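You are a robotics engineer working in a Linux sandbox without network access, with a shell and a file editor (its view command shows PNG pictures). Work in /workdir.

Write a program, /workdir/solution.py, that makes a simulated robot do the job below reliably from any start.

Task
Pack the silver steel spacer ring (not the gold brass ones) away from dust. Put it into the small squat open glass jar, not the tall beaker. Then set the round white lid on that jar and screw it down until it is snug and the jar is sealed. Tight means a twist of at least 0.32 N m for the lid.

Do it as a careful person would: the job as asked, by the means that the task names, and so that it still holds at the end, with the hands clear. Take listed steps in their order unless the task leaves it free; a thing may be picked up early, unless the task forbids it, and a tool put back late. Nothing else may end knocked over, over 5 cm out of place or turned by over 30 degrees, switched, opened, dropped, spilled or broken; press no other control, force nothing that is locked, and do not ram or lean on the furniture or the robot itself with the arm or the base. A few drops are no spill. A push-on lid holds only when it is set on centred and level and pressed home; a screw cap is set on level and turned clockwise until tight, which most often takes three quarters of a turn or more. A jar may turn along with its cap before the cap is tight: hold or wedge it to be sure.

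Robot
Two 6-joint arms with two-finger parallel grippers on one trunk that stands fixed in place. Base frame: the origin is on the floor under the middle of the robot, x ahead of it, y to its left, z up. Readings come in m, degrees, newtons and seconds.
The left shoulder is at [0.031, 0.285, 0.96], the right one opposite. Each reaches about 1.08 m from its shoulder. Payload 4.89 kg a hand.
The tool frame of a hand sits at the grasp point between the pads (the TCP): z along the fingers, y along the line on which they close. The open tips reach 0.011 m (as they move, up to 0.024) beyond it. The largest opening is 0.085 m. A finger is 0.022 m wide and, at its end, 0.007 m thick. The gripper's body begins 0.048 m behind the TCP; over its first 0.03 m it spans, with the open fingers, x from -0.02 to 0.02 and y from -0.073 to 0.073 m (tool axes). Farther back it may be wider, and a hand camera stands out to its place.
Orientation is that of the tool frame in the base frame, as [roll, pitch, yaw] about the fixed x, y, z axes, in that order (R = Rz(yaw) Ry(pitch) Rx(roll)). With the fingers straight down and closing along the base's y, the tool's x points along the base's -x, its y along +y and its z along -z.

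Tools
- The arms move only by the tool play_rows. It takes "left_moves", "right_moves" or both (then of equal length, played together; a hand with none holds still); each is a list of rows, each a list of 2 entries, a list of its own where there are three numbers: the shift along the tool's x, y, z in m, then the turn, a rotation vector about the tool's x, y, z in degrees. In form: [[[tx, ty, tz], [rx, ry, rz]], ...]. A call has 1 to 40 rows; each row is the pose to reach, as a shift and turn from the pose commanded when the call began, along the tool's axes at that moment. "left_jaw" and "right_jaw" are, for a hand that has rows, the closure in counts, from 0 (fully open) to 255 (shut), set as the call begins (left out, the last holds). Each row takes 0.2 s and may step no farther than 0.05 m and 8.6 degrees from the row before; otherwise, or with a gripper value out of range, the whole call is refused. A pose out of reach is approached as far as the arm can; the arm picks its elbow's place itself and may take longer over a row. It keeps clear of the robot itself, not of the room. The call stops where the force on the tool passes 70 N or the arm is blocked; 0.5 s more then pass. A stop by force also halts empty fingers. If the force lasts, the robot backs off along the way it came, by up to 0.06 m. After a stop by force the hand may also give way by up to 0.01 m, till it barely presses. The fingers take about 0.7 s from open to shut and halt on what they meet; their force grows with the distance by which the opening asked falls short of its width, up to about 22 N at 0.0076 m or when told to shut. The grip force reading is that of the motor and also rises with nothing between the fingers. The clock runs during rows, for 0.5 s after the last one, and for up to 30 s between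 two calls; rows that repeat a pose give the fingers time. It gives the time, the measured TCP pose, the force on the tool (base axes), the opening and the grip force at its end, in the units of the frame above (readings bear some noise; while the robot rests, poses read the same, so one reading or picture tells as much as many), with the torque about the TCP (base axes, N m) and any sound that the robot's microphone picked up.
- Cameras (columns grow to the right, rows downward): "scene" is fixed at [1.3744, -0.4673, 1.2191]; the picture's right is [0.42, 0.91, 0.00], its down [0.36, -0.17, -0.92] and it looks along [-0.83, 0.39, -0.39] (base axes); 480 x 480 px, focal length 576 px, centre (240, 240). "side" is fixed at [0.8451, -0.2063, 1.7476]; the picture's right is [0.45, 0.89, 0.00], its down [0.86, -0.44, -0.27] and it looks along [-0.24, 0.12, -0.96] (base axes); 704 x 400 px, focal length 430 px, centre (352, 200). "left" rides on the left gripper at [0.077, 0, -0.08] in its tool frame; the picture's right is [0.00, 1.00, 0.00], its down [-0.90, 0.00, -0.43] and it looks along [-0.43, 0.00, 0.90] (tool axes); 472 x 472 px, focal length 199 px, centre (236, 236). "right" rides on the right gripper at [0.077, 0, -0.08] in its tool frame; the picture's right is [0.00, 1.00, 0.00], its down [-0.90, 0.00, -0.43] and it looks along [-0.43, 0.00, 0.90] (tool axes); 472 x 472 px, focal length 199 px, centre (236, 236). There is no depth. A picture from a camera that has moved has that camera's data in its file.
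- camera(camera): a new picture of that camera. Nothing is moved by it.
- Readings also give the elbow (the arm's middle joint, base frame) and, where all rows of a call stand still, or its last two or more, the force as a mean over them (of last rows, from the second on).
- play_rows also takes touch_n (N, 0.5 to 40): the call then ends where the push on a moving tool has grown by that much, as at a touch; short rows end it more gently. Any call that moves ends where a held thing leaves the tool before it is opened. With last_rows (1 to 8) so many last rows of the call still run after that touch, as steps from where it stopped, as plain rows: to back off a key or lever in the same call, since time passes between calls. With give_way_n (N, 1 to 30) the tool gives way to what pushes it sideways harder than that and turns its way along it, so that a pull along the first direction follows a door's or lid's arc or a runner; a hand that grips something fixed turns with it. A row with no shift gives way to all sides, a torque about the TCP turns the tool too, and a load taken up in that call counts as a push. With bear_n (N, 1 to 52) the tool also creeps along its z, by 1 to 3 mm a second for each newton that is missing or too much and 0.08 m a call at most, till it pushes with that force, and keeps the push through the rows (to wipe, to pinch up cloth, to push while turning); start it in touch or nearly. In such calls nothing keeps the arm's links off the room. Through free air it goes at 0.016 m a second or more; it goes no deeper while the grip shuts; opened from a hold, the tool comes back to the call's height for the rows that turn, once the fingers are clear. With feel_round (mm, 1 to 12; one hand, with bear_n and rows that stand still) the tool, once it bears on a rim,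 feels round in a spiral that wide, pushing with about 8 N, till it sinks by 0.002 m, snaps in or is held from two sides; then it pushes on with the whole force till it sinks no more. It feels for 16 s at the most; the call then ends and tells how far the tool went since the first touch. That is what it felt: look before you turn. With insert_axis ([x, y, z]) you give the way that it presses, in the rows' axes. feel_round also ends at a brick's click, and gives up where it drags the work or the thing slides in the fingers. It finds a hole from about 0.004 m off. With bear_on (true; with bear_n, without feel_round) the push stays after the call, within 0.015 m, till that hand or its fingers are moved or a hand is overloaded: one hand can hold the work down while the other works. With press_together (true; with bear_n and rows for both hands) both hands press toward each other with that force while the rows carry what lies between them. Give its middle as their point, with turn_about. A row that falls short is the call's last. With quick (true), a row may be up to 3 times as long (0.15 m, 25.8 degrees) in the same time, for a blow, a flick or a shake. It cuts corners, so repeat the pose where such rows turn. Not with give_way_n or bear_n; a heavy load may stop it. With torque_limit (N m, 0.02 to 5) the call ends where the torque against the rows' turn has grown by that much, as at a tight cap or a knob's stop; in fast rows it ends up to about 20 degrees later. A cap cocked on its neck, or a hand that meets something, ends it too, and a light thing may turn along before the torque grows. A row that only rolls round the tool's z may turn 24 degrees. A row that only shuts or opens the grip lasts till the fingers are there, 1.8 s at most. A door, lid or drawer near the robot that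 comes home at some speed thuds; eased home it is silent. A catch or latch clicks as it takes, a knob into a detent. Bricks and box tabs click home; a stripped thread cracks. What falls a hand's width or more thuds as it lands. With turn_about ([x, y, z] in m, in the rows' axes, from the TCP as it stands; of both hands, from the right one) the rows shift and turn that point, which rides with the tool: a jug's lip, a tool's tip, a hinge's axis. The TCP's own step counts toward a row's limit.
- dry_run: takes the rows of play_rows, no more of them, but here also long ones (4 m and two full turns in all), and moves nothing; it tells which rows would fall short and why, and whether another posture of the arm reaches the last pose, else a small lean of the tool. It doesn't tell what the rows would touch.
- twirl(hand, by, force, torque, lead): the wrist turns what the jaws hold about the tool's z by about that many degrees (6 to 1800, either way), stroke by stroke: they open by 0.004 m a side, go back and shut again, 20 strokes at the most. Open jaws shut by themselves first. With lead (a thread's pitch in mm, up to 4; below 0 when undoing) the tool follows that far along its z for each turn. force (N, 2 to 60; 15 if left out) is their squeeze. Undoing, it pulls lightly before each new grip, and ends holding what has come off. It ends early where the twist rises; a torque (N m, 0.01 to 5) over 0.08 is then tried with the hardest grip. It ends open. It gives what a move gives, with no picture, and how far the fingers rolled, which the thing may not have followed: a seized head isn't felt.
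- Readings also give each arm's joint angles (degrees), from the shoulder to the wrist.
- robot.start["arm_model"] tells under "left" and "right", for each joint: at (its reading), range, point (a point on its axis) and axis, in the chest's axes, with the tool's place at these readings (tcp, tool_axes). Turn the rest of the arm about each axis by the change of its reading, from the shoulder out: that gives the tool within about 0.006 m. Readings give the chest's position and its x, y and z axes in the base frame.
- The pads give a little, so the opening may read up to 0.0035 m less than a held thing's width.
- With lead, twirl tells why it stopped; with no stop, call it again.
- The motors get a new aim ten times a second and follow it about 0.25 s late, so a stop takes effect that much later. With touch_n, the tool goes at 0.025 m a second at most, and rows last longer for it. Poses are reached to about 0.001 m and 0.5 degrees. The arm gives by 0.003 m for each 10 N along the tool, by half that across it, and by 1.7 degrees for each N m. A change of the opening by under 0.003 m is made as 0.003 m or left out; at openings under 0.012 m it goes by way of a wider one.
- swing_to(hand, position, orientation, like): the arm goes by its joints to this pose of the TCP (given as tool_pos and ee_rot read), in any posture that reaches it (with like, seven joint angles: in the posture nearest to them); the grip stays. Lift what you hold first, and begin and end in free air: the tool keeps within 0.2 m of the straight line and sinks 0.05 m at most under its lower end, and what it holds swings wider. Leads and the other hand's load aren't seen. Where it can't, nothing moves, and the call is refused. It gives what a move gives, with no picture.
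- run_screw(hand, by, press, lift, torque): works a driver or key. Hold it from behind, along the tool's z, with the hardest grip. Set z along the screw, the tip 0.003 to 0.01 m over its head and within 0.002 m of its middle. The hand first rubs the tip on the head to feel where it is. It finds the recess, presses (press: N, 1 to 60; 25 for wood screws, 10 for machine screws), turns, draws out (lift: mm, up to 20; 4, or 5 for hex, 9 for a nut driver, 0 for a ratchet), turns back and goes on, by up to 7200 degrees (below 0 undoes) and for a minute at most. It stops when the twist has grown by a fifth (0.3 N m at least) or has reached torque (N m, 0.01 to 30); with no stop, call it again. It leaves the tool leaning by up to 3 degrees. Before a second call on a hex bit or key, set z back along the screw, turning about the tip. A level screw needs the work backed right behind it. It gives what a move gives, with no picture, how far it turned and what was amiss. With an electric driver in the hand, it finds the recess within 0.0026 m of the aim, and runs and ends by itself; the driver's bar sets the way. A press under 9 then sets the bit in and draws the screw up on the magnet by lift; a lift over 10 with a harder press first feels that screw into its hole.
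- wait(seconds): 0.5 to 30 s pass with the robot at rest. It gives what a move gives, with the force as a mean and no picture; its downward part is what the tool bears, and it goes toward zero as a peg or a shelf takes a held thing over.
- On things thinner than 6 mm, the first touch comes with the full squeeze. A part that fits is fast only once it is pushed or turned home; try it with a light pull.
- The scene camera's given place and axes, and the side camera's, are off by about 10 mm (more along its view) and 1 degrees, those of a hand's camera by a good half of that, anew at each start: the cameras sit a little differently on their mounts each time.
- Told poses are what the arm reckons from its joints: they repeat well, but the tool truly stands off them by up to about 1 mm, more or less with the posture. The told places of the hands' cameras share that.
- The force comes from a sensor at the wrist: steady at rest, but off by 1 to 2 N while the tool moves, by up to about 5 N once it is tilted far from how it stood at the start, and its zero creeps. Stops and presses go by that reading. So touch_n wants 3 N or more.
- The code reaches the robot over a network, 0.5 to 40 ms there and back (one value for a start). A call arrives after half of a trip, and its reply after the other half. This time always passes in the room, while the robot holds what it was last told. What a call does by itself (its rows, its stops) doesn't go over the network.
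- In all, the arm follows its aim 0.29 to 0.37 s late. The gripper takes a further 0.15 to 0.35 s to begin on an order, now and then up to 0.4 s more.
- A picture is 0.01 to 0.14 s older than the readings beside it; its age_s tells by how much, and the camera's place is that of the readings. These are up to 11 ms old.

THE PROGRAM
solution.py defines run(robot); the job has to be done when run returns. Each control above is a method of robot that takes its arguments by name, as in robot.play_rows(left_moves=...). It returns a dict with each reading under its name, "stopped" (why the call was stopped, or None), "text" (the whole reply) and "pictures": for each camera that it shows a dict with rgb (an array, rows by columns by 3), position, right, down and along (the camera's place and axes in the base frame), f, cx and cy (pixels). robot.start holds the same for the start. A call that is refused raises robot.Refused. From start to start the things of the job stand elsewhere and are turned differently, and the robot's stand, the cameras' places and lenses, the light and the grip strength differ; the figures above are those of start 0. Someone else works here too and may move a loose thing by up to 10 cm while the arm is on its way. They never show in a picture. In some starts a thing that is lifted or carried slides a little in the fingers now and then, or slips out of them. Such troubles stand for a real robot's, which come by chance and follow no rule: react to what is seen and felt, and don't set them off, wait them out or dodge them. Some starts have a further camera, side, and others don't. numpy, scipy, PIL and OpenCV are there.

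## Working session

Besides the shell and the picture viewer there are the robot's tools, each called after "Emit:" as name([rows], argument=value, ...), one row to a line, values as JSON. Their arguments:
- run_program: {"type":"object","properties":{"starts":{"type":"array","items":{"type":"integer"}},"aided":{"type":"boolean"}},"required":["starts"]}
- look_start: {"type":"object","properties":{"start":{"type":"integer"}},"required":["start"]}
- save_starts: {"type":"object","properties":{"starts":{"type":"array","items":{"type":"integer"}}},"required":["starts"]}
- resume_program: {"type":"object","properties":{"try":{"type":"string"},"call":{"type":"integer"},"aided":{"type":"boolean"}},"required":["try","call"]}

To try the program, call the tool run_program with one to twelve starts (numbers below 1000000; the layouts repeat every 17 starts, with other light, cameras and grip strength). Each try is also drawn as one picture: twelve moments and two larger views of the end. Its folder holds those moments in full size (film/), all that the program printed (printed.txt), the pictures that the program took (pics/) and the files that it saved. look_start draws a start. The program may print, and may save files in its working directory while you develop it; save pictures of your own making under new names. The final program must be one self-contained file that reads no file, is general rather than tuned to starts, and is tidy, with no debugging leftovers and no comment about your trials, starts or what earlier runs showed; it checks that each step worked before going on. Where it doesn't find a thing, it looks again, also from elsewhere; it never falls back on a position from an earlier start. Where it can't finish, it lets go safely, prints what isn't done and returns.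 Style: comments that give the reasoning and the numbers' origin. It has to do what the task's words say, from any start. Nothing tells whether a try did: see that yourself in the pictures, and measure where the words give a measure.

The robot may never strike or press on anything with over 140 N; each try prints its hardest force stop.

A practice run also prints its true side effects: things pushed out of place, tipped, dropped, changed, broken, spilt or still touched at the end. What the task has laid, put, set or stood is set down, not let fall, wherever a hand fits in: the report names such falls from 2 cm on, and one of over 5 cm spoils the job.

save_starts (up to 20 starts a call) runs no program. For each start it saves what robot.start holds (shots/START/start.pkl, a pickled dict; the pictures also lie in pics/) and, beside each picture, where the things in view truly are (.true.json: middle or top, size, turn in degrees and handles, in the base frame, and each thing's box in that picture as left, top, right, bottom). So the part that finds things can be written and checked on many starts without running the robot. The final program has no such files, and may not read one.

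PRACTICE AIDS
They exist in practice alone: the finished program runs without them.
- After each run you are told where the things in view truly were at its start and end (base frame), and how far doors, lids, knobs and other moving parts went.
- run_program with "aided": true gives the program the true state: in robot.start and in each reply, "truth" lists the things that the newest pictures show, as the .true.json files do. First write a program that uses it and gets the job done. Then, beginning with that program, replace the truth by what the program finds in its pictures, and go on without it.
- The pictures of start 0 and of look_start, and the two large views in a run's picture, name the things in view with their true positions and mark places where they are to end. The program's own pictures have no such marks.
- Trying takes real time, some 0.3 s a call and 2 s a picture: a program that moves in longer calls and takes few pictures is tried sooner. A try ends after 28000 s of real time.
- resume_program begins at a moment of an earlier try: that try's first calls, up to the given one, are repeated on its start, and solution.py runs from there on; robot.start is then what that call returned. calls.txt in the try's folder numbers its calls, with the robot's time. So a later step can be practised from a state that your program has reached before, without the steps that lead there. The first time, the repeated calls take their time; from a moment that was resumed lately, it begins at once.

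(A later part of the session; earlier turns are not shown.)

View /workdir/v/m.png

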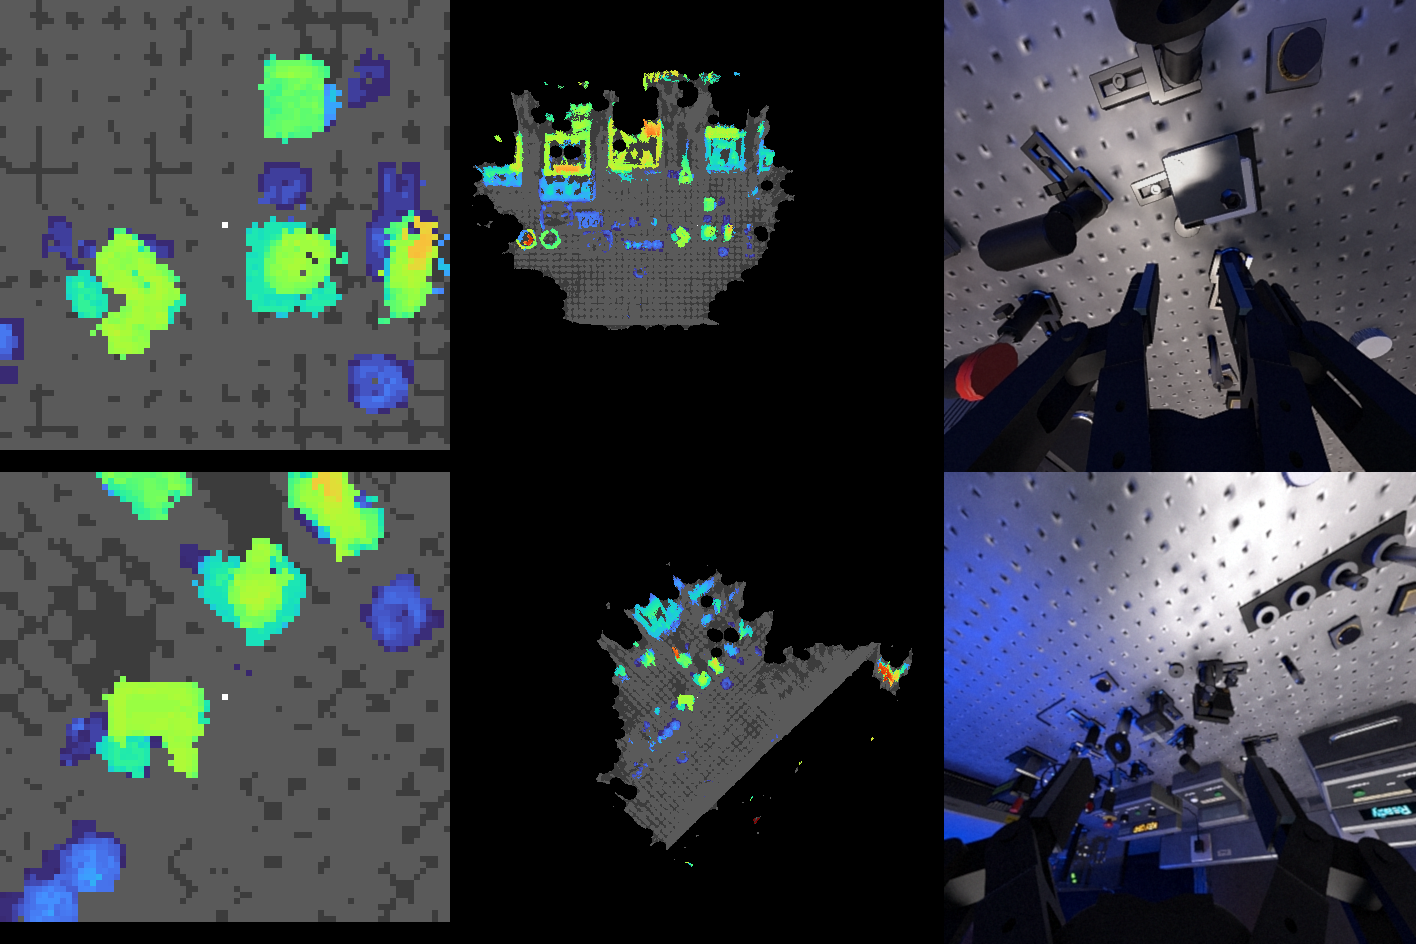

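```bash
cd /workdir && ls && cat build.sh && cat src/a_head.py && cat src/b_vision.py
```

```text
__pycache__
build.sh
cal2.py
cal_all.py
data
dv.py
exlib.py
main.py
mont.py
p1.py
p2.py
p3.py
p4.py
p5.py
pics
runs
shots
solution.py
src
st.py
st2.py
start0
t1.py
t2.py
t3.py
v
vis.py
#!/bin/bash
cd /workdir
cat src/a_head.py src/b_vision.py src/c_arm.py src/d_job.py > main.py
if [ "$1" = clean ]; then cp main.py solution.py; else cat main.py src/z_dev.py $1 > solution.py; fi
python3 -m py_compile solution.py && wc -l main.py
"""Pack the steel spacer in the small glass jar and screw the lid down.

The hand cameras map the bench and find the three things by their round edges. One hand lowers
the spacer into the jar and sets the lid on. Then one hand holds the jar from the side while the
other turns the lid until its wrist feels the twist that the task asks for, with a margin.

Lengths are in metres and angles in degrees. Heights count from the bench top. A pose is
(x, y, z, yaw, lean_x, lean_y): the tool points straight down, is leant by a level rotation vector
and then turned about the vertical. Such poses can be blended in a straight line.
"""
from collections import namedtuple

import cv2
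import numpy as np
from scipy.spatial import cKDTree
from scipy.spatial.distance import cdist
from scipy.spatial.transform import Rotation

# Radii and heights are those of the parts. The edges are the circles (radius, height) that each
# shows from above. `sure` is the edge score (0 to 1) that lies between the part and look-alikes.
Thing = namedtuple("Thing", "name radius height edges sure")
SPACER = Thing("steel spacer", 0.0125, 0.011,
               ((0.0035, 0.012), (0.0118, 0.012), (0.013, 0.003)), 0.54)
LID = Thing("lid", 0.022, 0.013, ((0.021, 0.013), (0.0225, 0.003)), 0.25)
JAR = Thing("jar", 0.026, 0.053,
            ((0.019, 0.040), (0.0215, 0.042), (0.026, 0.026), (0.0185, 0.050), (0.0265, 0.004)), 0.42)
CAPPED = Thing("jar with its lid", 0.026, 0.060, ((0.021, 0.059), (0.0225, 0.050)), 0.25)

JAR_FLOOR = 0.004      # thickness of the jar's bottom
LID_SEAT = 0.0465      # the lid's lower rim as it rests on the start of the thread
PITCH = 0.004          # the lid sinks by this much in a full turn
TIGHT = 0.32           # N m, from the task
SNUG = 0.48            # N m aimed for: half as much again covers the sensor's error

OPEN = 0.0852          # largest opening of the jaws
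CAMERA = np.array([0.077, 0.0, -0.08])     # hand camera in the tool frame
DOWN = np.diag([-1.0, 1.0, -1.0])          # tool axes with the fingers straight down
UP = np.array([0.0, 0.0, 1.0])


class Hitch(Exception):
    """A step did not go as planned; it may work when tried afresh."""


class Stuck(Exception):
    """The job cannot be finished."""


def wrap(angle):
    return (angle + 180) % 360 - 180


def heading(vector):
    return np.degrees(np.arctan2(vector[1], vector[0]))


def direction(angle):
    return np.array([np.cos(np.radians(angle)), np.sin(np.radians(angle)), 0.0])


def turn(vector):
    return Rotation.from_rotvec(vector, degrees=True).as_matrix()


def axes(pose):
    return turn(UP * pose[3]) @ turn([pose[4], pose[5], 0]) @ DOWN


def pose_of(position, frame, near_yaw):
    """The pose of a tool frame, with the yaw that lies within half a turn of near_yaw."""
    back = -frame[:, 2]
    lean = direction(heading(back) + 90) * np.degrees(np.arccos(np.clip(back[2], -1, 1)))
    yaw = near_yaw + wrap(heading(turn(-lean) @ -frame[:, 0]) - near_yaw)
    return np.r_[position, yaw, (turn(-UP * yaw) @ lean)[:2]]


def shifted(pose, shift):
    return np.r_[pose[:3] + shift, pose[3:]]


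def spun(pose, angle):
    """The pose turned about the tool's own axis."""
    return np.r_[pose[:3], pose[3] + angle, (turn(-UP * angle) @ np.r_[pose[4:], 0])[:2]]


def between(poses, step, angle):
    """Poses along a chain of straight stretches, at most step and angle apart."""
    out = []
    for a, b in zip(poses, poses[1:]):
        swing = abs(b[3] - a[3]) + np.linalg.norm(b[4:] - a[4:])
        count = int(np.ceil(max(np.linalg.norm(b[:3] - a[:3]) / step, swing / angle, 1e-6)))
        out += list(np.linspace(a, b, count + 1)[1:])
    return out


# ------------------------------------------------------------------------------------ pictures

class Grid:
    """A square raster on a level plane; rows run along x and columns along y."""

    def __init__(self, centre, reach, cell):
        half = int(round(reach / cell))
        self.corner = np.asarray(centre[:2]) - half * cell
        self.cell, self.size = cell, 2 * half + 1

    def place(self, index):
        return self.corner + self.cell * np.asarray(index)

    def index(self, place):
        steps = np.rint((np.asarray(place)[..., :2] - self.corner) / self.cell).astype(int)
        return tuple(np.clip(steps, 0, self.size - 1).T)

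    def distance(self, place):
        x, y = (self.corner - place[:2])[:, None] + self.cell * np.arange(self.size)
        return np.hypot(x[:, None], y[None, :])


def band(image, fine, coarse):
    return cv2.GaussianBlur(image, (0, 0), fine) - cv2.GaussianBlur(image, (0, 0), coarse)


def vertex(before, peak, after):
    """Where a parabola through three evenly spaced values has its top."""
    return 0.5 * (before - after) / min(before - 2 * peak + after, -1e-9)


class View:
    """One picture of a hand camera. `mount` is that camera's shift and turn off its told place."""

    def __init__(self, picture, mount, opening, holding):
        self.mount, self.rgb = mount, picture["rgb"]
        self.told_at = np.array(picture["position"])
        self.told_axes = np.column_stack([picture["right"], picture["down"], picture["along"]])
        self.lens = np.array([[picture["f"], 0, picture["cx"] - 0.5],
                              [0, picture["f"], picture["cy"] - 0.5], [0, 0, 1]])
        # In the logarithm, contrast does not depend on exposure; 12 counts calm the dark grain.
        self.grey = np.log(self.rgb.astype(np.float32).mean(2) + 12)
        self.texture = band(self.grey, 0.7, 2.5)
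        # Fingers and what they hold fill the lower half, but for a gap between open fingers.
        self.mask = np.zeros(self.grey.shape, np.uint8)
        self.mask[3:238 if holding else 256, 3:-3] = 1
        if opening == OPEN:
            cv2.fillPoly(self.mask, [np.array([[182, 255], [290, 255], [316, 388], [156, 388]])], 1)
        self.white = np.percentile(self.grey[self.mask > 0], 90)

    def camera(self):
        return (self.told_at + self.told_axes @ self.mount[:3],
                self.told_axes @ Rotation.from_rotvec(self.mount[3:]).as_matrix())

    def project(self, points):
        at, frame = self.camera()
        rays = (points - at) @ frame @ self.lens.T
        return rays[..., :2] / np.maximum(rays[..., 2:], 1e-6)

    def lift(self, pixels, z):
        """The points at the levels z that show at these pixels."""
        at, frame = self.camera()
        rays = np.c_[pixels, np.ones(len(pixels))] @ np.linalg.inv(self.lens).T @ frame.T
        return at + rays * ((z - at[2]) / np.minimum(rays[:, 2], -1e-6))[:, None]

    def plane(self, z):
        """The homography from (x, y) on the level z to pixels."""
        at, frame = self.camera()
        return self.lens @ frame.T @ np.array([[1, 0, -at[0]], [0, 1, -at[1]], [0, 0, z - at[2]]])

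    def flat(self, image, grid, z, method=cv2.INTER_LINEAR):
        """The image as a plan of the level z."""
        raster = np.array([[0, grid.cell, grid.corner[0]], [grid.cell, 0, grid.corner[1]], [0, 0, 1]])
        return cv2.warpPerspective(image, self.plane(z) @ raster, (grid.size, grid.size),
                                   flags=method | cv2.WARP_INVERSE_MAP, borderMode=cv2.BORDER_REPLICATE)

    def covers(self, grid, z):
        """The cells in view; beyond 58 degrees from the vertical they are too smeared to use."""
        at = self.camera()[0]
        steep = grid.distance(at) < (at[2] - z) * np.tan(np.radians(58))
        return steep & (self.flat(self.mask, grid, z, cv2.INTER_NEAREST) > 0)


def sweep(view, others, low, high):
    """Levels from low to high, and for each how well the other views match every pixel there."""
    eye = view.camera()[0][2]
    # Steps of 0.08 in inverse depth shift the picture by under a pixel on a 5 cm baseline.
    levels = eye - 1 / np.arange(1 / (eye - low), 1 / (eye - high), 0.08)
    own = view.texture[:390]
    size, window = own.shape[::-1], (5, 5)
    power = cv2.blur(own * own, window) + 0.02 ** 2      # contrast under 2 % is grain
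    scores = np.zeros((len(levels),) + own.shape, np.float32)
    for score, z in zip(scores, levels):
        count = np.zeros(own.shape, np.uint8)
        for other in others:
            warp = other.plane(z) @ np.linalg.inv(view.plane(z))
            seen = cv2.warpPerspective(other.mask, warp, size, flags=cv2.WARP_INVERSE_MAP)
            theirs = cv2.warpPerspective(other.texture, warp, size,
                                         flags=cv2.WARP_INVERSE_MAP | cv2.INTER_LINEAR)
            score += seen * 2 * cv2.blur(own * theirs, window) / (power + cv2.blur(theirs * theirs, window))
            count += seen
        score *= view.mask[:390] / np.maximum(count, 2).astype(np.float32)
    return levels, scores


def tie_points(first, second, z, reach):
    """Pixel pairs at which two views show the same patch of bench, up to `reach` cells apart."""
    grid = Grid((first.told_at + second.told_at) / 2, 0.55, 0.002)
    a, b = (band(view.flat(view.grey, grid, z), 0.8, 3) for view in (first, second))
    half = 13                                            # a patch spans two of the bench's holes
    shared = (first.covers(grid, z) & second.covers(grid, z)).astype(np.uint8)
    shared = cv2.erode(shared, np.ones((2 * half + 5,) * 2), borderValue=0)
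    wide, ties = half + reach, []
    for i, j in np.argwhere(shared[wide:-wide:22, wide:-wide:22]) * 22 + wide:
        fit = cv2.matchTemplate(b[i - wide:i + wide + 1, j - wide:j + wide + 1],
                                a[i - half:i + half + 1, j - half:j + half + 1], cv2.TM_CCOEFF_NORMED)
        u, v = np.unravel_index(fit.argmax(), fit.shape)
        if fit[u, v] > 0.7 and 0 < u < 2 * reach and 0 < v < 2 * reach:
            shift = np.array([u + vertex(*fit[u - 1:u + 2, v]), v + vertex(*fit[u, v - 1:v + 2])]) - reach
            ties.append([*first.project(np.r_[grid.place((i, j)), z]),
                         *second.project(np.r_[grid.place(shift + (i, j)), z])])
    return first, second, np.array(ties).reshape(-1, 4)


def edge_maps(views, grid, z):
    """Edge direction, edge density, brightness and number of views on the level z.

    The direction is a complex number of twice its angle, so that light-to-dark and dark-to-light
    add up. Only edges that truly lie on this level fall on the same cells in all views.
    """
    edges, density, light, count = 0, 0, 0, 0
    for view in views:
        plan = cv2.GaussianBlur(view.flat(view.grey, grid, z), (0, 0), max(0.8, 0.0008 / grid.cell))
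        seen = view.covers(grid, z)
        slope = (cv2.Sobel(plan, -1, 0, 1) + 1j * cv2.Sobel(plan, -1, 1, 0)) / (8000 * grid.cell)
        edge = seen * slope ** 2 / (abs(slope) ** 2 + 0.015 ** 2)     # 1.5 % a mm is a faint edge
        edges, density = edges + edge, density + abs(edge)
        light, count = light + seen * (plan - view.white), count + seen
    shared = np.maximum(count, 1).astype(np.float32)
    # Glare wipes an edge out in some views, so blank views weigh less than those that show it.
    return edges / (0.6 * density + 0.4 * shared), density / shared, light / shared, count


def likeness(thing, views, grid, z):
    """For each cell, how much the views look like this thing standing there on the level z."""
    maps = [edge_maps(views, grid, z + height) for _, height in thing.edges]
    half = int(0.03 / grid.cell)
    offset = np.add.outer(np.arange(-half, half + 1), 1j * np.arange(-half, half + 1))
    rings = []
    for (radius, _), (edges, *_) in zip(thing.edges, maps):
        ring = np.maximum(0, 1 - abs(abs(offset) - radius / grid.cell)) * np.exp(2j * np.angle(offset))
        ring /= abs(ring).sum()
        rings.append(cv2.filter2D(edges.real.copy(), -1, ring.real)
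                     + cv2.filter2D(edges.imag.copy(), -1, ring.imag))
    if thing is JAR:
        score = np.mean(rings, 0)
    elif thing is SPACER:       # both the bore and the outline must be there
        score = np.sqrt(np.maximum(rings[0], 0) * np.maximum(rings[1] + rings[2], 0) / 2)
    else:                       # the lid's top is blank and at least 70 % as light as the bench
        disc = (abs(offset) < 0.017 / grid.cell).astype(np.float32)
        busy, light = (cv2.filter2D(part, -1, disc / disc.sum()) for part in maps[0][1:3])
        score = (2 * rings[0] + rings[1]) / 3 - busy + np.minimum(0, light + 0.35)
    return score * (maps[0][3] >= min(3, len(views)))


def is_golden(views, place, z):
    """Whether a ring's top is redder than blue by a quarter, also against the bench round it."""
    grid = Grid(place, 0.03, 0.001)
    radius, tints = grid.distance(place), [0.0]
    top, bench = (radius > 0.0045) & (radius < 0.0105), radius > 0.02
    for view in views:
        if view.covers(grid, z + SPACER.height)[top].all():
            plan = view.flat(view.rgb, grid, z + SPACER.height) + 8.0
            warmth = np.log(plan[..., 0] / plan[..., 2])
            tints.append(warmth[top].mean() - max(0, np.median(warmth[bench])))
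    return np.percentile(tints, 75) > 0.25


def sightings(thing, views, z, centre, reach, cell):
    """The few best (score, place) for a thing within reach of a centre, the best first."""
    grid = Grid(centre, reach + 0.03, cell)
    score = likeness(thing, views, grid, z)
    left, found = np.where(grid.distance(centre) <= reach, score, 0), []
    for _ in range(4):
        i, j = np.unravel_index(left.argmax(), left.shape)
        if left[i, j] <= 0.1:
            break
        fine = np.clip([vertex(*score[i - 1:i + 2, j]), vertex(*score[i, j - 1:j + 2])], -0.5, 0.5)
        place = grid.place(fine + (i, j))
        if not (thing is SPACER and is_golden(views, place, z)):
            found.append((float(score[i, j]), place))
        left[grid.distance(place) < 0.03] = 0
    return found


# --------------------------------------------------------------------------------------- bench

class Bench:
    """What is known of the workplace: its level, its extent and what stands on it."""

    TALL = 0.21        # the close scans measure no higher; what reaches this may go on upward

    def __init__(self):
        self.mounts = {"left": np.zeros(6), "right": np.zeros(6)}
        self.z = None
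        self.prior = None                          # expected level and its uncertainty
        self.ties, self.views = [], []
        self.grid = Grid((0.3, 0.0), 1.5, 0.004)
        self.bare = np.zeros((self.grid.size,) * 2, bool)
        self.heights = np.zeros(self.bare.shape, np.float32)
        self.places = {}                           # where the things of the job stand
        self.tree = None

    def guess_level(self, view, others):
        """Take the level on which most pixels of some parallel views agree as the bench top."""
        eye = view.camera()[0][2]
        levels, scores = sweep(view, others, eye - 0.75, eye - 0.2)
        best = scores.argmax(0)[scores.max(0) > 0.7]
        votes = np.bincount(best, minlength=len(levels))
        if votes.max() > 1500:                     # about a hand's area of bench
            self.z = levels[best[abs(best - votes.argmax()) <= 1]].mean()
            self.prior = self.z, 0.02

    def felt_at(self, z):
        """A fingertip has touched the bench: that settles its level better than pictures do."""
        self.prior = z, 0.0002
        self.adjust(self.ties, (0.003, 0.001, 0.0007))

    def calibrate(self, views):
        """Fit the camera mounts and the level so that the bench looks the same from all views.

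        The holes repeat every 25 mm, so neighbouring views, which differ least, go first.
        """
        near = [tie_points(a, b, self.z, 6) for a, b in zip(views, views[1:])]
        if sum(len(pixels) for _, _, pixels in near) < 30:
            return False
        self.adjust(self.ties + near, (0.008, 0.004, 0.002, 0.001, 0.001))
        pairs = list(zip(views, views[1:])) + list(zip(views, views[3:]))
        for view in views[::3] if self.views else ():
            pairs.append((view, min(self.views, key=lambda old: np.linalg.norm(old.told_at - view.told_at))))
        self.ties += [tie_points(a, b, self.z, 4) for a, b in pairs]
        self.adjust(self.ties, (0.003, 0.002, 0.001, 0.0007, 0.0007))
        self.views += views
        return True

    def adjust(self, ties, tolerances):
        """Gauss-Newton steps; ties that miss by more than the step's tolerance count less."""
        def misses(values):
            self.mounts["left"][:], self.mounts["right"][:], self.z = values[:6], values[6:12], values[12]
            return np.concatenate([(a.lift(pixels[:, :2], self.z) - b.lift(pixels[:, 2:], self.z))[:, :2]
                                   for a, b, pixels in ties])

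        values = np.r_[self.mounts["left"], self.mounts["right"], self.z]
        expected = np.r_[np.zeros(12), self.prior[0]]
        spread = np.r_[np.tile([0.005] * 3 + [0.009] * 3, 2), self.prior[1]]    # 5 mm, half a degree
        for tolerance in tolerances:
            miss = misses(values)
            weight = 500 / (1 + (miss ** 2).sum(1, keepdims=True) / tolerance ** 2)
            slopes = [((misses(values + step) - miss) * weight).ravel() / 1e-5 for step in 1e-5 * np.eye(13)]
            values = values + np.linalg.lstsq(
                np.r_[np.transpose(slopes), np.diag(1 / spread)],
                np.r_[-(miss * weight).ravel(), (expected - values) / spread], rcond=None)[0]
        misses(values)
        self.tree = None

    def surface(self, views):
        """Points on the things in a run of views, kept where more views confirm than refute them."""
        depths = []
        for k, view in enumerate(views):
            others = views[max(0, k - 2):k] + views[k + 1:k + 3]
            levels, scores = sweep(view, others, self.z, view.camera()[0][2] - 0.09)
            best = scores.max(0)
            depth = np.where(best - scores[0] > 0.15, levels[scores.argmax(0)], self.z)
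            depths.append(np.where(best > 0.5, depth, np.nan))
        kept = []
        for view, depth in zip(views, depths):
            pixels = np.argwhere(np.isfinite(depth))
            points = view.lift(pixels[:, ::-1], depth[tuple(pixels.T)])
            points = points[np.linalg.norm(points - view.told_at, axis=1) < 0.75]
            agree, refute = np.zeros((2, len(points)))
            for other, theirs in zip(views, depths):
                if other is not view:
                    u, v = np.clip(np.rint(other.project(points)), 0, np.array(theirs.shape[::-1]) - 1).astype(int).T
                    agree += abs(theirs[v, u] - points[:, 2]) < 0.009      # one step of the sweep
                    refute += theirs[v, u] < points[:, 2] - 0.009
            kept.append(points[(agree >= 2) & (agree > refute)])
        return np.concatenate(kept)

    def chart(self, views, centre, robot):
        """Enter a scan in the map. `robot` holds the arms' spheres, which are no obstacles."""
        points = self.surface(views)
        apart, nearest = cKDTree(robot[:, :3]).query(points)
        own_stand = (points[:, 0] < 0.17) & (abs(points[:, 1]) < 0.6)
        points = points[(apart > robot[nearest, 3] + 0.04) & ~own_stand]
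        raised = points[:, 2] > self.z + 0.004
        bare, heights = np.zeros_like(self.bare), np.zeros_like(self.heights)
        bare[self.grid.index(points[~raised])] = True
        np.maximum.at(heights, self.grid.index(points[raised]), points[raised, 2] - self.z)
        # One hole taken for another leaves a speck: low at the scan's rim, or high in the air.
        solid = cv2.morphologyEx((heights > 0).astype(np.uint8), cv2.MORPH_OPEN, np.ones((3, 3)))
        heights[(heights < 0.02) & (solid == 0)] = 0
        for level, least in ((0.14, 16), (0.0, 6)):
            blobs = cv2.connectedComponents((heights > level).astype(np.uint8))[1]
            speck = (np.bincount(blobs.ravel()) < least)[blobs]
            heights[speck] = cv2.medianBlur(np.where(speck, 0, heights), 5)[speck]
        self.heights[bare | (self.grid.distance(centre) < 0.1)] = 0
        self.heights = np.maximum(self.heights, heights)
        self.bare |= bare
        for thing, place in list(self.places.items()):
            self.put(thing, place)
        self.tree = None

    def put(self, thing, place):
        """Note where a thing stands; from then on its true shape counts, not the rough map."""
        covered = self.grid.distance(place) < thing.radius + 0.007
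        self.heights[covered & (self.heights < thing.height + 0.02)] = 0
        self.bare |= covered & (self.grid.distance(place) < thing.radius)
        self.places[thing] = place
        self.tree = None

    def inland(self):
        """Each cell's distance from the bench's edge; gaps of up to 4 cm in the map are bridged."""
        top = cv2.morphologyEx((self.bare | (self.heights > 0)).astype(np.uint8), cv2.MORPH_CLOSE,
                               cv2.getStructuringElement(cv2.MORPH_ELLIPSE, (11, 11)))
        return cv2.distanceTransform(top, cv2.DIST_L2, 5) * self.grid.cell

    def obstacles(self):
        """Points on all that is mapped, taken as solid down to the bench, and on the robot's stand."""
        heights = np.where(self.heights > self.TALL, 0.8, self.heights)
        around = cv2.erode(heights, np.ones((3, 3)))
        cells = np.argwhere(heights > 0)
        points = [np.c_[self.grid.place(cells), self.z + heights[heights > 0]]]
        for height in np.r_[0.003:self.TALL:0.006, self.TALL:0.8:0.03]:
            wall = np.argwhere((heights > height) & (around < height))
            points.append(np.c_[self.grid.place(wall), np.full(len(wall), self.z + height)])
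        # The front edge of the crossbar that carries the arms, and the mast between them.
        points.append([(0.15, y, 0.8) for y in np.arange(-0.55, 0.55, 0.01)])
        points.append([(0.06, 0.0, z) for z in np.arange(0.8, 1.6, 0.01)])
        return np.concatenate(points)

    def clearance(self, spheres, without=None):
        """The least gap between spheres (x, y, z, radius) and anything but the bench top."""
        if self.tree is None:
            self.tree = cKDTree(self.obstacles())
        gaps = [self.tree.query(spheres[:, :3], distance_upper_bound=0.15)[0]]
        for thing, place in self.places.items():
            if thing is not without:
                aside = np.linalg.norm(spheres[:, :2] - place, axis=1) - thing.radius
                gaps.append(np.hypot(np.maximum(aside, 0), np.maximum(spheres[:, 2] - self.z - thing.height, 0)))
        return min(0.08, (np.min(gaps, 0) - spheres[:, 3]).min())
```

```bash
cd /workdir && cat src/c_arm.py
```

```text
# ---------------------------------------------------------------------------------------- arms

def fingertip(opening):
    """How far the tips reach beyond the TCP: the fingers swing forward as they close."""
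    return np.interp(opening, (0.0, 0.032, 0.045, 0.052, 0.065, OPEN),
                     (0.0238, 0.0234, 0.0217, 0.0205, 0.0174, 0.0107))


def hand_spheres(opening):
    """Spheres (x, y, z, radius) in the tool frame that fill the gripper and its camera."""
    pad, tip = opening / 2, fingertip(opening)
    finger = [(x, pad + 0.0035, tip - back, 0.004) for x in (-0.007, 0, 0.007) for back in (0.004, 0.011, 0.018)]
    finger += [(x, pad + out, tip - back, radius) for x in (-0.005, 0.005) for out, back, radius in
               ((0.007, 0.027, 0.007), (0.013, 0.039, 0.010), (0.019, 0.052, 0.012))]
    finger += [(0, pad / 2 + 0.032, -0.06, 0.017), (0, pad / 4 + 0.042, -0.085, 0.017), (0, 0.015, -0.068, 0.02)]
    finger += [(-0.04, 0.007, z, 0.014) for z in (-0.093, -0.105)]                     # connector box
    finger += [(x, 0.011, z, 0.016) for x, z in ((0.073, -0.095), (0.092, -0.086))]    # camera
    body = [(0.05, 0, -0.11, 0.02), (0, 0, -0.115, 0.038), (0, 0, -0.15, 0.04), (0, 0, -0.19, 0.045)]
    return np.array(finger + [(x, -y, z, radius) for x, y, z, radius in finger] + body)


class Arm:
    """One arm: its kinematics (the link lengths are those of arm_model) and its motions."""

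    def __init__(self, robot, name):
        self.robot, self.name = robot, name
        self.side = 1 if name == "right" else -1
        model = robot.start["arm_model"][name]
        self.base = np.array(robot.start["chest position"]) + model["point"][0]
        self.limits = np.delete(model["range"], 2, axis=0)       # the third joint is a dummy
        self.flipped = False           # wrist folded over the top, to hold the tool nearly level
        self.opening = OPEN            # as ordered; self.width is as measured
        self.load = None               # the thing held, and its foot's middle in the tool frame
        self.pose = np.zeros(6)
        self.read(robot.start)

    def read(self, reply):
        frame = Rotation.from_euler("xyz", reply[self.name + "_ee_rot"], degrees=True).as_matrix()
        self.pose = pose_of(reply[self.name + "_tool_pos"], frame, self.pose[3])
        self.width = reply[self.name + "_width"]
        self.force = np.array(reply[self.name + "_ft_force"])
        self.twist = reply[self.name + "_ft_torque"][2]
        return reply["stopped"]

    def bearing(self, place):
        """The heading from this arm's base to a place."""
        return heading(place[:2] - self.base[:2])

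    def span(self, place):
        return np.linalg.norm(place[:2] - self.base[:2])

    def posture(self, pose, flipped):
        """The joint angles for a pose and the corners of the arm's links; None if out of reach."""
        frame, flip = axes(pose), -1 if flipped else 1
        along = frame[:, 2]
        wrist = pose[:3] - 0.242 * along
        if self.span(wrist) < 0.2:
            return None
        swing = self.bearing(wrist) - np.degrees(np.arcsin(self.side * 0.134 / self.span(wrist)))
        ahead, inward = direction(swing), self.side * direction(swing + 90)
        pitch = np.arctan2(-flip * along @ ahead, -flip * along[2])
        link = ahead * np.cos(pitch) - UP * np.sin(pitch)
        knuckle = wrist - 0.1 * link
        out, rise = (knuckle - self.base) @ ahead, knuckle[2] - self.base[2]
        cosine = (out ** 2 + rise ** 2 - 0.425 ** 2 - 0.392 ** 2) / (2 * 0.425 * 0.392)
        if abs(cosine) > 1:
            return None
        bend = np.arccos(cosine)
        shoulder = np.arctan2(out, rise) - np.arctan2(0.392 * np.sin(bend), 0.425 + 0.392 * cosine)
        roll = np.arctan2(np.cross(link, along) @ frame[:, 0], -link @ frame[:, 0])
        joints = np.r_[self.side * swing, np.degrees([shoulder, bend, shoulder + bend - pitch,
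                                                      flip * np.arccos(along @ inward), self.side * roll])]
        joints[3] = (joints[3] + 76) % 360 - 76                  # into the middle of its range
        margin = np.array([8, 8, 12, 8, 8, 6])                   # a straight elbow is imprecise
        if (joints < self.limits[:, 0] + margin).any() or (joints > self.limits[:, 1] - margin).any():
            return None
        elbow = self.base + 0.425 * (ahead * np.sin(shoulder) + UP * np.cos(shoulder))
        return joints, (self.base + 0.138 * inward, elbow + 0.138 * inward, elbow,
                        knuckle - 0.134 * inward, knuckle, wrist)

    def spheres(self, pose, flipped, opening, load=None):
        """The arm, the hand and its load as spheres in the base frame; None if out of reach."""
        posture = self.posture(pose, flipped)
        if posture is None:
            return None
        corners, frame = posture[1], axes(pose)
        hand = hand_spheres(opening)
        parts = [np.c_[hand[:, :3] @ frame.T + pose[:3], hand[:, 3]]]
        for a, b, count in zip(corners, corners[1:], (6, 2, 7, 3, 3)):
            parts.append(np.c_[np.linspace(a, b, count + 1)[1:], np.full(count, 0.06)])
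        if load:
            thing, foot = load
            parts.append([(*(pose[:3] + frame @ foot + (thing.radius - 0.006) * direction(angle) + height * UP), 0.007)
                          for angle in range(0, 360, 45) for height in np.arange(0.006, thing.height, 0.012)])
        return np.concatenate(parts)

    def now(self):
        """The spheres of the arm as it stands; of the hand alone if a joint is near its limit."""
        spheres = self.spheres(self.pose, self.flipped, self.opening)
        return np.array([[*(self.pose[:3] + 0.12 * UP), 0.15]]) if spheres is None else spheres

    def play(self, rows, **options):
        return self.read(self.robot.play_rows(**{self.name + "_moves": rows}, **options))

    def move(self, *targets, step=0.04, **options):
        """Go through poses in straight lines. Returns why it stopped early, or None."""
        path = between([self.pose, *targets], step, 8)
        path += [path[-1]] * 2                                   # comes to rest, for sharp pictures
        for first in range(0, len(path), 38):
            start, frame = self.pose[:3], axes(self.pose)
            batch = path[first:first + 38]
            rows = [[list(frame.T @ (pose[:3] - start)),
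                     list(Rotation.from_matrix(frame.T @ axes(pose)).as_rotvec(degrees=True))] for pose in batch]
            self.pose = batch[len(batch) // 2]                   # wherever it ends, the yaw is near this
            stopped = self.play(rows, **options)
            if stopped:
                return stopped
        return None

    def go(self, *targets, **options):
        """A move that has to arrive."""
        stopped = self.move(*targets, **options)
        if stopped or np.linalg.norm(self.pose[:3] - targets[-1][:3]) > 0.004:
            raise Hitch(f"the {self.name} arm stopped short ({stopped})")

    def swing(self, pose, flipped):
        """Go to a pose by the joints, which lets the wrist fold the other way."""
        reply = self.robot.swing_to(
            hand=self.name, position=list(pose[:3]), like=list(np.insert(self.posture(pose, flipped)[0], 2, 0)),
            orientation=list(Rotation.from_matrix(axes(pose)).as_euler("xyz", degrees=True)))
        self.pose, self.flipped = pose, reply[self.name + "_joint angles"][5] < 0
        if self.read(reply) or self.flipped != flipped:
            raise Hitch(f"the {self.name} wrist did not fold over")

    def jaws(self, opening):
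        self.opening = opening
        self.play([[[0, 0, 0], [0, 0, 0]]], **{self.name + "_jaw": int(round(255 * (1 - opening / OPEN)))})

    def holds(self, width):
        """Whether the jaws rest on something of this width; the pads give by up to 3.5 mm."""
        return width - 0.0045 < self.width < width + 0.002

    def feel_down(self, pose, slack):
        """Sink onto a pose until something is touched, at most slack beyond it.

        Returns how far above the pose the touch came, or None. The last stretch goes at 5 mm a
        second, so that the arm's lag adds only a few newtons to the 4 N that count as a touch.
        """
        near = shifted(pose, (slack + 0.002) * UP)
        stopped = self.pose[2] > near[2] and self.move(near, step=0.004, touch_n=5)
        stopped = stopped or self.move(shifted(pose, -slack * UP), step=0.001, touch_n=4)
        return self.pose[2] - pose[2] if stopped else None
```

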